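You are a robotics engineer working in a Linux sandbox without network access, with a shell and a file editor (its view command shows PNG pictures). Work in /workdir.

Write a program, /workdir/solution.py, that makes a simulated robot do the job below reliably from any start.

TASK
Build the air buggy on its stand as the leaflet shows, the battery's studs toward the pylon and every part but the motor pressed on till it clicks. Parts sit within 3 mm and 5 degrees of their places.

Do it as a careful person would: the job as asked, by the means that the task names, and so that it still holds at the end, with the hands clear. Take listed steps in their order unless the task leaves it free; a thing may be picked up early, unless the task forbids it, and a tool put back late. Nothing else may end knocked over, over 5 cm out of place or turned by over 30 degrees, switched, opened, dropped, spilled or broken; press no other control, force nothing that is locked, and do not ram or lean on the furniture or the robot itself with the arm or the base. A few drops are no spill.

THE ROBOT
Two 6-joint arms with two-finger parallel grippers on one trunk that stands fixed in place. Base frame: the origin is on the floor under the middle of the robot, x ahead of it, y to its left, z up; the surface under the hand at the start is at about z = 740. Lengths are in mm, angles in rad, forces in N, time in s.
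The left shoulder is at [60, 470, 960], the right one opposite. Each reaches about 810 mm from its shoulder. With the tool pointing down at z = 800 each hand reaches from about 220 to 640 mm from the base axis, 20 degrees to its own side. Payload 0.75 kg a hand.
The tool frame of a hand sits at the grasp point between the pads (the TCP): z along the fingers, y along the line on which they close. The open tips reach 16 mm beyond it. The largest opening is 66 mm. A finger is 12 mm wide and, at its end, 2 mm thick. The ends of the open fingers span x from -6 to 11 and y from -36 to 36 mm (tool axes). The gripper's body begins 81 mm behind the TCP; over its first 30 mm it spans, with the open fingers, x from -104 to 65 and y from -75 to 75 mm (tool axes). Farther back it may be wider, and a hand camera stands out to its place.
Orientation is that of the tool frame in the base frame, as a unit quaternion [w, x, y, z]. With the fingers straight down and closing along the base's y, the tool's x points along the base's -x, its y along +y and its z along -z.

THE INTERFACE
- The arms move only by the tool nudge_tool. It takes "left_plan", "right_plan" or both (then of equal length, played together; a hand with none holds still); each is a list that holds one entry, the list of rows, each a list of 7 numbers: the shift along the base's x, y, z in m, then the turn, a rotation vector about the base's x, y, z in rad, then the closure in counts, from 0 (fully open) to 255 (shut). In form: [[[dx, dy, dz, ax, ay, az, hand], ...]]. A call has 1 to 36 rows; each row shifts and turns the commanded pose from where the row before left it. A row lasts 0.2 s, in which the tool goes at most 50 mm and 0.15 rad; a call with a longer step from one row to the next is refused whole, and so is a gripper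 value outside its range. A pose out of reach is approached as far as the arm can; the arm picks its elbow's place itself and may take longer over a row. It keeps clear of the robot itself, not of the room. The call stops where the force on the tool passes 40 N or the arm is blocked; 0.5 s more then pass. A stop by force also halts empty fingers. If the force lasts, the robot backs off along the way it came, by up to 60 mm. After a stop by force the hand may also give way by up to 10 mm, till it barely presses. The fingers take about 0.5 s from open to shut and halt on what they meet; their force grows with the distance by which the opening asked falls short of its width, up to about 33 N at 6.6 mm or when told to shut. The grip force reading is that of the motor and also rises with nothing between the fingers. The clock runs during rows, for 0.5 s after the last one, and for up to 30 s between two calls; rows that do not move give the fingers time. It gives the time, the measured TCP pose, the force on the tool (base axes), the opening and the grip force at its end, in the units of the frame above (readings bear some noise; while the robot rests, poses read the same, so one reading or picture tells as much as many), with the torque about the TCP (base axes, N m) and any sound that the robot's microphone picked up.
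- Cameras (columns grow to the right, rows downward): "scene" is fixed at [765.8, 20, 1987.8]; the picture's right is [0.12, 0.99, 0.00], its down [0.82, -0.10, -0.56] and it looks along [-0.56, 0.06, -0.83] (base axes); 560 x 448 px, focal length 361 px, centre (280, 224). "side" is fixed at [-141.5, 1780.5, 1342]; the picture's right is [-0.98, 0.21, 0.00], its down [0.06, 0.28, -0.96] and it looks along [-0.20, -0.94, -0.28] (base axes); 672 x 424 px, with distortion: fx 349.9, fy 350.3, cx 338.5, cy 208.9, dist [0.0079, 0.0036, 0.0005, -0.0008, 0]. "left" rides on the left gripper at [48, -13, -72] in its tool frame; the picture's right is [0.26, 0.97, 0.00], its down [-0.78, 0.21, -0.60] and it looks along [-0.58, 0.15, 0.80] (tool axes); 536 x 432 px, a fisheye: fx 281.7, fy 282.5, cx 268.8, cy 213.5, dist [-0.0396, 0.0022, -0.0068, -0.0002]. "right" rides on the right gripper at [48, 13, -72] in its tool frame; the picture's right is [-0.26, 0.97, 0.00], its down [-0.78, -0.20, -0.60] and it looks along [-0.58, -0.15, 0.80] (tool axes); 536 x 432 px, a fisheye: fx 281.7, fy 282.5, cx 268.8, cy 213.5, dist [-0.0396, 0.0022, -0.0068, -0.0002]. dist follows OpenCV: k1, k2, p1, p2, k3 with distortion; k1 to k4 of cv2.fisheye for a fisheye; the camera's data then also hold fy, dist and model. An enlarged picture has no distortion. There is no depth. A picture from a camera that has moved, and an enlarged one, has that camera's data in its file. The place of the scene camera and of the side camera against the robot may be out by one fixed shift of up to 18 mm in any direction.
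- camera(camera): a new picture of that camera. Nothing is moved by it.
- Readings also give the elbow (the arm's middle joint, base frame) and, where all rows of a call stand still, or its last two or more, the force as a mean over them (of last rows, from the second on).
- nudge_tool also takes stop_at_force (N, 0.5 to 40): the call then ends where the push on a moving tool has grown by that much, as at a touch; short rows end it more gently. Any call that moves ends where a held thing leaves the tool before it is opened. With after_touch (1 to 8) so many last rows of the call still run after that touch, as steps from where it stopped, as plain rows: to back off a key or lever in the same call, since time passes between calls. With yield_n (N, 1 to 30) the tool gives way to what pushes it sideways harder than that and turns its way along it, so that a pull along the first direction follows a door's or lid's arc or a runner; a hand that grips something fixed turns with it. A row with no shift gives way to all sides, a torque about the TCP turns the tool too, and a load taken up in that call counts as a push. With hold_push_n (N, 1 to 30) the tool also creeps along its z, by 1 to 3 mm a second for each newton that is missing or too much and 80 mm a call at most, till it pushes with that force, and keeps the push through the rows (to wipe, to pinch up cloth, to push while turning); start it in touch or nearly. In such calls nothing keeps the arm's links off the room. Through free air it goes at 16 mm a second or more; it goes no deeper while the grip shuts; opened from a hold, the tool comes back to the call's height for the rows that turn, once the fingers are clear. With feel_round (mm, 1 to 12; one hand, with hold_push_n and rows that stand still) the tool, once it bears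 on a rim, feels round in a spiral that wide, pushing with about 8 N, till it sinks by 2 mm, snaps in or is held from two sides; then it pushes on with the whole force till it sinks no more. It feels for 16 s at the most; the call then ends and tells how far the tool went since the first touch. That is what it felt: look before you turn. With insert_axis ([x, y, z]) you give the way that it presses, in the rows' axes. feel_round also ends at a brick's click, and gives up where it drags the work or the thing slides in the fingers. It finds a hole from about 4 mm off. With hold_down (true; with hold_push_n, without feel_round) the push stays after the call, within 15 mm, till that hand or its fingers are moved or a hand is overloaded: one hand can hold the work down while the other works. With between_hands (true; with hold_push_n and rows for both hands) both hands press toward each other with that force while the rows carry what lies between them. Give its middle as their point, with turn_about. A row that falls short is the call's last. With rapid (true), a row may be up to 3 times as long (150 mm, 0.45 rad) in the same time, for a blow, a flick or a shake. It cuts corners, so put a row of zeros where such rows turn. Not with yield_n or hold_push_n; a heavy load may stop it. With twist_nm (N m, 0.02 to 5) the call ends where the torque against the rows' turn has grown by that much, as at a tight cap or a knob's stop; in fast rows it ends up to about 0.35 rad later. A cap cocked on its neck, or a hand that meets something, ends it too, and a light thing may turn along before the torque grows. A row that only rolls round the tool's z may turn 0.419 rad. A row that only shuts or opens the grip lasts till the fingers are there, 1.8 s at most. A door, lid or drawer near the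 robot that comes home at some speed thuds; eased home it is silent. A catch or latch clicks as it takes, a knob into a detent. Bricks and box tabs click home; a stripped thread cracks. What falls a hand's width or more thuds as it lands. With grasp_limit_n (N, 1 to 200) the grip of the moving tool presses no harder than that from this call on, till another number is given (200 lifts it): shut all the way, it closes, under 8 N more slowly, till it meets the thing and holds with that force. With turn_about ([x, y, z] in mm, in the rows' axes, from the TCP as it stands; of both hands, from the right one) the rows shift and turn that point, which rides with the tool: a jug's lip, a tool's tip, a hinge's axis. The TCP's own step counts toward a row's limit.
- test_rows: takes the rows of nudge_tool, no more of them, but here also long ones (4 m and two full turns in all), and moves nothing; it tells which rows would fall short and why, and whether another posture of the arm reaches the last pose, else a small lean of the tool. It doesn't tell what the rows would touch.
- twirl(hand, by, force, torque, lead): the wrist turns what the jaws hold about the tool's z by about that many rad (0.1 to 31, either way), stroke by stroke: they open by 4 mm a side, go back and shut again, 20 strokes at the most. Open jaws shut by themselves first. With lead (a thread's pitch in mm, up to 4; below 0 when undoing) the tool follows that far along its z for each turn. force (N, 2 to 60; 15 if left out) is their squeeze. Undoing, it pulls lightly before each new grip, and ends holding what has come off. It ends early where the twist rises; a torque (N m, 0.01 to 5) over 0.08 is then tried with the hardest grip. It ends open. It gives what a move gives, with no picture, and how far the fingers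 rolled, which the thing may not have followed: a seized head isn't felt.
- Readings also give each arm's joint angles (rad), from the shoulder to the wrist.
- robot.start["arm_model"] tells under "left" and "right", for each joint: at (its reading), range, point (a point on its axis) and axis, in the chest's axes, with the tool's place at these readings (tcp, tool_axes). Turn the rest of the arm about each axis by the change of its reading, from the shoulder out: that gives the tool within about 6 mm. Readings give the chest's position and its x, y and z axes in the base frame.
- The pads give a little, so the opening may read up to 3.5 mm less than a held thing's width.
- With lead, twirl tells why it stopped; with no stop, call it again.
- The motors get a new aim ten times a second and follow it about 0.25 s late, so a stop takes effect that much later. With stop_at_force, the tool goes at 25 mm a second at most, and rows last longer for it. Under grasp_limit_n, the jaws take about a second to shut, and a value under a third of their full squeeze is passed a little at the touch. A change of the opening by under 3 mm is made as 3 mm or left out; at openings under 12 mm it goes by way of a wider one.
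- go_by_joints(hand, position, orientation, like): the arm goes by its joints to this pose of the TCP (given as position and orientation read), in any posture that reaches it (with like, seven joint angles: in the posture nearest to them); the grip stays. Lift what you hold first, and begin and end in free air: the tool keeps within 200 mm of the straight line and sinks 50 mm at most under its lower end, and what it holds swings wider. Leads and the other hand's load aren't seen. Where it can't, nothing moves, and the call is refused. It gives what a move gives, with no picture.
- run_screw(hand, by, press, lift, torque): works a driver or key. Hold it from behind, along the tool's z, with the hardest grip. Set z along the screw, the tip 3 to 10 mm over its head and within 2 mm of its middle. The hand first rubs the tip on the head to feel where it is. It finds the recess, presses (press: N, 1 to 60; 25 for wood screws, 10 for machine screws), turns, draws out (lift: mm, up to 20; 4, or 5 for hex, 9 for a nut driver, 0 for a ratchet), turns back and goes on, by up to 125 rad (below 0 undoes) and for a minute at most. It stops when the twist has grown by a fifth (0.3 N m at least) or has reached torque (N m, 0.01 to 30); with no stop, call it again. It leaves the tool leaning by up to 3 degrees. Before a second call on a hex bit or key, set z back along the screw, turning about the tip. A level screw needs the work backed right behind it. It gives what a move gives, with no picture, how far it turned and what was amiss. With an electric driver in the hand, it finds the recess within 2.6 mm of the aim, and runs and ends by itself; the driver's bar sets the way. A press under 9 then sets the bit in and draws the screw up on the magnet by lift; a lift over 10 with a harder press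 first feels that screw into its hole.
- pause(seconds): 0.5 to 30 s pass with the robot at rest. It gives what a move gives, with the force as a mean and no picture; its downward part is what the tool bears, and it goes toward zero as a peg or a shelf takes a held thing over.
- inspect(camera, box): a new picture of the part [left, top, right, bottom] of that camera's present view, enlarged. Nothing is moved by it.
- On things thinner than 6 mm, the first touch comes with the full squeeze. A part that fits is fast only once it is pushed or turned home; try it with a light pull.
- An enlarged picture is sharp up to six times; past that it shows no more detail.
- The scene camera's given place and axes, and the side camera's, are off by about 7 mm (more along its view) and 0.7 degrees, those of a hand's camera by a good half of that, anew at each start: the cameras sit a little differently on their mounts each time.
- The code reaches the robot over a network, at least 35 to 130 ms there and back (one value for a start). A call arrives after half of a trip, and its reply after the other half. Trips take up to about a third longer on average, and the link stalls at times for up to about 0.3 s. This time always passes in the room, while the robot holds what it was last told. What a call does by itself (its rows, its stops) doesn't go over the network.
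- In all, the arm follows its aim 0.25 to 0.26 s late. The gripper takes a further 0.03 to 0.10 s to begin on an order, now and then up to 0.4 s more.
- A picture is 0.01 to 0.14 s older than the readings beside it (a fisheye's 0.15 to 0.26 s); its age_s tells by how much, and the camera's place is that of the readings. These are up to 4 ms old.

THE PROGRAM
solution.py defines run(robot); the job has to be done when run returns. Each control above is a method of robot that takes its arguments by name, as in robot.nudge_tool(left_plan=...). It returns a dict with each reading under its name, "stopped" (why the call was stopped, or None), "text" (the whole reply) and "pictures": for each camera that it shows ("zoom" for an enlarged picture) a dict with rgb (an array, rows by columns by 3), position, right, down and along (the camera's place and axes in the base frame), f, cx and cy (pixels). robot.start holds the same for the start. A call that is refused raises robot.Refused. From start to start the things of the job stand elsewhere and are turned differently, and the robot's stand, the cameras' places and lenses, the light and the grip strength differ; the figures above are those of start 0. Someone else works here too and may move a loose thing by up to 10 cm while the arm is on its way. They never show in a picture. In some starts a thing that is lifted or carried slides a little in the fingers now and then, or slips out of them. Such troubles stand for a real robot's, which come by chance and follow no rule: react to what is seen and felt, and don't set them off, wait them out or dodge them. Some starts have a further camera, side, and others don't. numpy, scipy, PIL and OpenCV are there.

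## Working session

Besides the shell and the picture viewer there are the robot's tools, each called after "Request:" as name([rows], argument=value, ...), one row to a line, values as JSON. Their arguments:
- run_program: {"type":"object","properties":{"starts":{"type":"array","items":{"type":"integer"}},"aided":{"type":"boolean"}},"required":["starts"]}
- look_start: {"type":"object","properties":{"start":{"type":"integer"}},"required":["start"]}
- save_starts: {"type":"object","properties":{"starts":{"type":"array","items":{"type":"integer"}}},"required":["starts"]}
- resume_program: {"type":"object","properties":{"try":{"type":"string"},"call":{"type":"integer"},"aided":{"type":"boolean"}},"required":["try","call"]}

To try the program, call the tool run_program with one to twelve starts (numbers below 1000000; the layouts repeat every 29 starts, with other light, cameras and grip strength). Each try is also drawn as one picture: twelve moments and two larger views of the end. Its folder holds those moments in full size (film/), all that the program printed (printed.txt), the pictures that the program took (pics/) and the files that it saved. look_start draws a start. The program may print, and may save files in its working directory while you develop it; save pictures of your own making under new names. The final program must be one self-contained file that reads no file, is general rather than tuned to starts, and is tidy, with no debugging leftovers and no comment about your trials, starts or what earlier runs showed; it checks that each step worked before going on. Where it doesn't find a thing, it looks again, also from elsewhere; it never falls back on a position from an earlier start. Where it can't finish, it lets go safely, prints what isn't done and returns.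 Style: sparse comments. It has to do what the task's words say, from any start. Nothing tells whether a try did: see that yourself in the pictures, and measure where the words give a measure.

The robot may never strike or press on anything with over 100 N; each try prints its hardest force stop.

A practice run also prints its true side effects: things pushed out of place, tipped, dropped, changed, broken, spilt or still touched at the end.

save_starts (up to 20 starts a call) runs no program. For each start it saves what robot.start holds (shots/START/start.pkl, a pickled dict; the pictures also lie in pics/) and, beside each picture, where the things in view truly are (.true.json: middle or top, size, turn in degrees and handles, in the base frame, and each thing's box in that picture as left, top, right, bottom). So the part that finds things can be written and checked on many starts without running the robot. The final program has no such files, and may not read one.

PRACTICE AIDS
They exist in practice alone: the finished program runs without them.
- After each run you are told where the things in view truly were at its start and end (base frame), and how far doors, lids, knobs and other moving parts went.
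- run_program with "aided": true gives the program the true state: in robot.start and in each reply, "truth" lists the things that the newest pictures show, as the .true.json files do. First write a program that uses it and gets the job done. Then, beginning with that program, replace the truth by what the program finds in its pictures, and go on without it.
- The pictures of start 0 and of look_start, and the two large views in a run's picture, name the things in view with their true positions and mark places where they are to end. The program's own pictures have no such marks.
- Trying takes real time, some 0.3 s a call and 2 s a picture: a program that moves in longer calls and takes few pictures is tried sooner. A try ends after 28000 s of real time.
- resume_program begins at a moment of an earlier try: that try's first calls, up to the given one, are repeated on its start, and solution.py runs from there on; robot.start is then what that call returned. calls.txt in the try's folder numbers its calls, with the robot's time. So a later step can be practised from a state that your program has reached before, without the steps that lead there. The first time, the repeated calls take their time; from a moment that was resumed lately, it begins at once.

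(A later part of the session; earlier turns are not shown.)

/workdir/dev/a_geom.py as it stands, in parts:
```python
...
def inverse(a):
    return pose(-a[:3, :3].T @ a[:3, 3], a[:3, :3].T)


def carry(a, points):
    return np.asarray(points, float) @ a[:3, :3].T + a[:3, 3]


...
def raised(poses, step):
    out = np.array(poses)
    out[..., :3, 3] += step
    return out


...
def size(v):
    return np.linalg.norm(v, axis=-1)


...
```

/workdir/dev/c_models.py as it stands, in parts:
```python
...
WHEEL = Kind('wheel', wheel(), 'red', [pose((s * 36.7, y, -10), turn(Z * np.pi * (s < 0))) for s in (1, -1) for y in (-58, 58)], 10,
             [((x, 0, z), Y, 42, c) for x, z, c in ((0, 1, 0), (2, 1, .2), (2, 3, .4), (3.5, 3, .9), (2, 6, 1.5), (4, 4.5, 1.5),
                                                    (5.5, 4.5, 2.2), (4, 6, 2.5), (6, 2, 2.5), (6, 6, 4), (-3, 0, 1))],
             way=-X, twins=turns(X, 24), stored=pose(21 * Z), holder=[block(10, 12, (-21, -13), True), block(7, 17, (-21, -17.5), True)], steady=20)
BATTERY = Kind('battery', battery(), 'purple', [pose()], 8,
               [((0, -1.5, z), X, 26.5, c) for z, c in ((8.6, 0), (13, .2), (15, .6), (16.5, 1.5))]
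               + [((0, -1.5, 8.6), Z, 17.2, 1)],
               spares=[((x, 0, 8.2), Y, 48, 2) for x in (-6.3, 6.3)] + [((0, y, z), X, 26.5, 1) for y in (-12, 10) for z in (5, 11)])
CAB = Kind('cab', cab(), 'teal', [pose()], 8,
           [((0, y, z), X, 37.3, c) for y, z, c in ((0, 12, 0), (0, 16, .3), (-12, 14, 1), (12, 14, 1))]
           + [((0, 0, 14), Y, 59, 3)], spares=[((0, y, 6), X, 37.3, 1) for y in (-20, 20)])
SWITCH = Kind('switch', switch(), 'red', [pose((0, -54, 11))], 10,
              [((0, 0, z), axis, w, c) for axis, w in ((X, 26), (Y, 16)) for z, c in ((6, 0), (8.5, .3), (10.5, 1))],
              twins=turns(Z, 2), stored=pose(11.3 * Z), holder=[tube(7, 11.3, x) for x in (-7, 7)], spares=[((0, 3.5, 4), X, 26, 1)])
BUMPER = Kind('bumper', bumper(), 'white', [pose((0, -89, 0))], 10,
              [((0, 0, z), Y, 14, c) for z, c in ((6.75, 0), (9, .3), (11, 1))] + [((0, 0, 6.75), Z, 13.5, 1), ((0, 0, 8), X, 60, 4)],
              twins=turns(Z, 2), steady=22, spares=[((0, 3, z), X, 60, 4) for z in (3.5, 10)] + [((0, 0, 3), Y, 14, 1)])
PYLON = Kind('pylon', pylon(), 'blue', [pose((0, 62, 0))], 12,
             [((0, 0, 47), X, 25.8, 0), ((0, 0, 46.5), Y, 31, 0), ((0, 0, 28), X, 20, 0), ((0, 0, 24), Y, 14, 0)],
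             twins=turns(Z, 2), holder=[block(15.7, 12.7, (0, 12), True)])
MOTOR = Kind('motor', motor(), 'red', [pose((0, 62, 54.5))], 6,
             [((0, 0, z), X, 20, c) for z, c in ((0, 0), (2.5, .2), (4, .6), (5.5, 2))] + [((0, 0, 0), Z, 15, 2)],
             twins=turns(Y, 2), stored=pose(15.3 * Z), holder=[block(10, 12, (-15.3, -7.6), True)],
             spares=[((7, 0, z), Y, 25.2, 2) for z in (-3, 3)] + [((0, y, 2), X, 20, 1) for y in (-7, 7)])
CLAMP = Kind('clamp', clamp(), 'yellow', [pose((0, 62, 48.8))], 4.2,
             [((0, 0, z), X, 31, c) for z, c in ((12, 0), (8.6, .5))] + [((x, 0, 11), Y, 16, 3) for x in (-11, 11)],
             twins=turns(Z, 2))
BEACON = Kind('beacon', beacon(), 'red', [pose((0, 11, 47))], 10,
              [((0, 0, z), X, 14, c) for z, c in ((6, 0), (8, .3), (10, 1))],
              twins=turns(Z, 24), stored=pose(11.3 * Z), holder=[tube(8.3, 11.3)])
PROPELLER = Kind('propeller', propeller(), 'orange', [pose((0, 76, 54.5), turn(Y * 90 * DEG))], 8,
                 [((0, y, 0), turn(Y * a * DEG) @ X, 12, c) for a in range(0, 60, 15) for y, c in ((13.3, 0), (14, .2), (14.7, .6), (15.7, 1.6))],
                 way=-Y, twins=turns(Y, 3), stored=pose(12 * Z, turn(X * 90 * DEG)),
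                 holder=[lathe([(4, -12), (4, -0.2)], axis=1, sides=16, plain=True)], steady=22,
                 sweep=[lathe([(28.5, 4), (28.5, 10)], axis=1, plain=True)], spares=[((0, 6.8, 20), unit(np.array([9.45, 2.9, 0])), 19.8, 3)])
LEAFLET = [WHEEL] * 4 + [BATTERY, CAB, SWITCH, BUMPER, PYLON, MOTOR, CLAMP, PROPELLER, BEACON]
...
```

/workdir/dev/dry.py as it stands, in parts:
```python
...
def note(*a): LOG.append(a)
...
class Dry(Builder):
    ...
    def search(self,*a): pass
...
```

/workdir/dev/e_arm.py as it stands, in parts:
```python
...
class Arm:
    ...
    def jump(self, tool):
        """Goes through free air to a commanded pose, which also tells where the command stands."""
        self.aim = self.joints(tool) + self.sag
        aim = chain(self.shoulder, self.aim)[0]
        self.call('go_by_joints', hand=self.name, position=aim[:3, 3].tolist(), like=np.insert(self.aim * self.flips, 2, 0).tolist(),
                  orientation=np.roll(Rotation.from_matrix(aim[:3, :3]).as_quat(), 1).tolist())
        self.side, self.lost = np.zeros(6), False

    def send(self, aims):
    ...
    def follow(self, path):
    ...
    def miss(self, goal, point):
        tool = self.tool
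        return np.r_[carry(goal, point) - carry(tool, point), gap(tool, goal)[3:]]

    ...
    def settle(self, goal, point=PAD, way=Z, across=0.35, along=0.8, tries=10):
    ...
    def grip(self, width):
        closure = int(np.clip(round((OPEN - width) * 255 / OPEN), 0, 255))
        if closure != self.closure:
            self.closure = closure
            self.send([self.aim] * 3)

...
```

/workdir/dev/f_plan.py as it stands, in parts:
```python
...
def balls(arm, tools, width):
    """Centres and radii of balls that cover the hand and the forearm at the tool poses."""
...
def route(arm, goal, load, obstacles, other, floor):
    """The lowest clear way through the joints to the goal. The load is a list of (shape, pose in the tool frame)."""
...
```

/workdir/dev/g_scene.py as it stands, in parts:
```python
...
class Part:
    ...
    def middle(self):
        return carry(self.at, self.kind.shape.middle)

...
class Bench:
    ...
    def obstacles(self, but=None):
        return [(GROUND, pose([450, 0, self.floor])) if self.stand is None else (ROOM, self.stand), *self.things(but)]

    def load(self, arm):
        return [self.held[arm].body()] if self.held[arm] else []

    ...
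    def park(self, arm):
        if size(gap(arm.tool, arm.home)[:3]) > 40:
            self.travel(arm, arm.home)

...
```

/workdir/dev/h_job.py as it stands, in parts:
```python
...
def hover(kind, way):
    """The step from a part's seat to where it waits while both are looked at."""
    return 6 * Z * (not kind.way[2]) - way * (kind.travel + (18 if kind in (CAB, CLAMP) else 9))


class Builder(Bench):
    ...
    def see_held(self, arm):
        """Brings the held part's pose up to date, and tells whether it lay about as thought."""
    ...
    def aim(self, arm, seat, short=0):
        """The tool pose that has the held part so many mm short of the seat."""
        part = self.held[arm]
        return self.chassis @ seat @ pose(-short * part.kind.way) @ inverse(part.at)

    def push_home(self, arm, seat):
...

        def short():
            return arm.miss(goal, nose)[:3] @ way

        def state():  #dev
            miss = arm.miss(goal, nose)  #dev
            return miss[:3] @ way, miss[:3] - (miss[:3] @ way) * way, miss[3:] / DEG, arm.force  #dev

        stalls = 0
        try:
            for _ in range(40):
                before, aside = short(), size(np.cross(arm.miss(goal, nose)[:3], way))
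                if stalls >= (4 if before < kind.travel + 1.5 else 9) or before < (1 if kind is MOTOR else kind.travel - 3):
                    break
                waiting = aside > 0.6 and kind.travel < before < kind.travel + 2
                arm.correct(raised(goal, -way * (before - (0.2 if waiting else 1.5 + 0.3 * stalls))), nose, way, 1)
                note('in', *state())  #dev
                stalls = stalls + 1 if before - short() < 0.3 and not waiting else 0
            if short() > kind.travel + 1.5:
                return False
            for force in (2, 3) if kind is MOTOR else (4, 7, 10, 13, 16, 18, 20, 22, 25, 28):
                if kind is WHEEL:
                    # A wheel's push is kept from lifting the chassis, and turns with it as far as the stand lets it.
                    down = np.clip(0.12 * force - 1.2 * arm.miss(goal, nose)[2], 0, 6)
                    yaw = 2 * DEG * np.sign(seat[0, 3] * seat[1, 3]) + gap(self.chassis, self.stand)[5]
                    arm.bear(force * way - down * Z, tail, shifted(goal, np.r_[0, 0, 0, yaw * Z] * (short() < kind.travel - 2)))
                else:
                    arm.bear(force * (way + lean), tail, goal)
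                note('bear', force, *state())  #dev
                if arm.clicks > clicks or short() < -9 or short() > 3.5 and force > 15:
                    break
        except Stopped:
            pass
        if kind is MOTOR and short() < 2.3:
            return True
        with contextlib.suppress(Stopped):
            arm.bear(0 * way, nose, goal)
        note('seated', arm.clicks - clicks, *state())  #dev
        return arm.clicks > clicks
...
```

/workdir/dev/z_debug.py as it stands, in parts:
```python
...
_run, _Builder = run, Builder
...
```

```bash
cd /workdir; cat > /tmp/st.py <<'E'
import glob,re,collections,sys,numpy as np
D=collections.defaultdict(list)
num=r'\[([^\]]*)\]'
for f in sorted(sum((glob.glob(f'/workdir/runs/{r}_*/log.txt') for r in sys.argv[1:]),[])):
    kind=None;S=[]
    for l in open(f):
        m=re.search(r'\] plan (\w+)',l)
        if m: kind=m.group(1); S=[]
        m=re.search(r'\] (in|bear \d+) (\S+) '+num,l)
        if m: S.append((m.group(1),float(m.group(2)),np.linalg.norm([float(x) for x in m.group(3).split()])))
        m=re.search(r'\] seated (\d+)',l)
        if m and S:
            i=[s for s in S if s[0]=='in']; b=[s for s in S if s[0]!='in']
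            if i: D[kind].append((int(m.group(1)),len(i),i[-1][1],i[-1][2],max([s[2] for s in b] or [0]),f[14:25]))
for k,v in D.items():
    g=np.array([x[1:5] for x in v if x[0]])
    if len(g): print(k,len(g),'n',np.percentile(g[:,0],[50,100]),'short',np.percentile(g[:,1],[5,50,95,100]).round(1),'aside',np.percentile(g[:,2],[50,95,100]).round(1),'bear aside',np.percentile(g[:,3],[50,95,100]).round(1))
    if k!='motor':
        print('    fails',[(x[1],round(x[2],1),round(float(x[3]),1),round(float(x[4]),1)) for x in v if not x[0]])
        print('    rim ok',[(round(x[2],1),round(float(x[3]),1)) for x in v if x[0] and x[2]>{'wheel':8.5,'battery':6.5,'cab':6.5,'pylon':10.5,'clamp':2.7,'propeller':6.5}.get(k,8.5)])
E
python /tmp/st.py 034 040 041
```

```text
wheel 136 n [ 9. 20.] short [5.6 6.7 7.8 8.2] aside [0.8 1.7 2.8] bear aside [1.7 3.6 4.3]
    fails [(7, 6.9, 0.4, 0.9), (18, 6.5, 0.8, 1.3), (10, 6.8, 0.8, 0.6), (8, 6.9, 1.2, 1.8)]
    rim ok []
battery 34 n [10.5 21. ] short [3.6 4.9 5.7 6. ] aside [0.7 1.  1.2] bear aside [0.8 1.2 1.3]
    fails []
    rim ok []
cab 34 n [ 7. 14.] short [3.1 4.2 4.9 4.9] aside [0.6 0.9 0.9] bear aside [0.9 1.2 1.4]
    fails []
    rim ok []
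switch 34 n [ 6.5 14. ] short [4.3 6.1 7.3 8. ] aside [0.4 1.  1.1] bear aside [0.8 1.7 2. ]
    fails []
    rim ok []
bumper 28 n [ 7.5 13. ] short [5.6 6.4 8.9 9. ] aside [0.4 1.1 1.4] bear aside [0.7 1.1 1.1]
    fails [(7, 9.1, 1.4, 1.8), (11, 9.7, 1.6, 1.8), (10, 9.8, 1.3, 1.7)]
    rim ok [(8.9, 1.1), (8.9, 0.9), (8.8, 1.4), (9.0, 0.7)]
pylon 28 n [ 8. 12.] short [6.6 8.3 8.9 9. ] aside [0.5 1.  1.3] bear aside [2.  2.8 3.1]
    fails []
    rim ok []
clamp 28 n [ 9. 15.] short [0.9 1.4 1.9 2. ] aside [1.  2.7 3.1] bear aside [1.  1.8 2.7]
    fails []
    rim ok []
propeller 28 n [ 8. 17.] short [3.5 4.2 4.9 5. ] aside [0.8 1.4 1.5] bear aside [1.3 2.1 2.3]
    fails [(13, 6.9, 1.2, 2.0), (15, 7.0, 1.9, 2.3), (10, 7.1, 1.6, 5.6)]
    rim ok []
beacon 28 n [ 7. 13.] short [3.5 5.6 7.  7. ] aside [0.4 0.7 0.9] bear aside [0.7 1.5 1.9]
    fails []
    rim ok []
```

```bash
cd /workdir; cat > dev/x_drop.txt <<'E'
_rng = np.random.default_rng(); _PENDING = {k: 0 for k in LEAFLET}
_ALL = [WHEEL, BATTERY, CAB, SWITCH, BUMPER, PYLON, PYLON, MOTOR, MOTOR, CLAMP, CLAMP, PROPELLER, PROPELLER, BEACON, BEACON]
for _k in _rng.choice(len(_ALL), 4, replace=False): _PENDING[_ALL[_k]] = 1
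_mount, _fit = Builder.mount, Builder.fit
def _dmount(self, arm, place):
    kind = self.held[arm].kind
    if _PENDING[kind]:
        _PENDING[kind] -= 1
        self.park(arm.partner); other = arm.partner
        if arm.lost: arm.jump(arm.tool)
        goal = raised(self.aim(arm, inverse(self.chassis) @ place), hover(kind, place[:3, :3] @ kind.way))
        path = route(arm, goal, self.load(arm), self.obstacles(), balls(other, other.tool, other.width), self.floor)
        arm.follow(path[:max(1, int(len(path) * _rng.uniform(0.05, 0.95)))])
        note('DROP', kind.name, carry(inverse(self.chassis) @ arm.tool, self.held[arm].middle()))
        arm.grip(arm.width + 7); arm.send([arm.aim] * 4); arm.grip(0); self.see_held(arm)
    _mount(self, arm, place)
Builder.mount = _Builder.mount = _dmount
E
./ed x_drop.txt <<'E'
sub('h_job.py',("""        stalls = 0
        try:
            for _ in range(40):
                before, aside = short(), size(np.cross(arm.miss(goal, nose)[:3], way))
                if stalls >= (4""","""        stalls = lifts = 0
        try:
            for _ in range(60):
                before, aside = short(), size(np.cross(arm.miss(goal, nose)[:3], way))
                if stalls >= 2 and lifts < 3 and aside > 0.8 and kind.travel - 1.6 < before < kind.travel + 0.5:
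                    # Caught on the rim: it draws back and lines up again.
                    note('rim', *state())  #dev
                    arm.settle(raised(goal, -way * (kind.travel + 1.5)), nose, way, tries=5)
                    stalls, lifts = 0, lifts + 1
                    continue
                if stalls >= (4"""),
("""                if arm.clicks > clicks or short() < -9 or short() > 3.5 and force > 15:
""","""                jammed = short() > 3.5 and force > (9 if short() > kind.travel - 2 else 15)
                if arm.clicks > clicks or jammed or short() < -9:
"""))
E
```

```text
2001 lines
```

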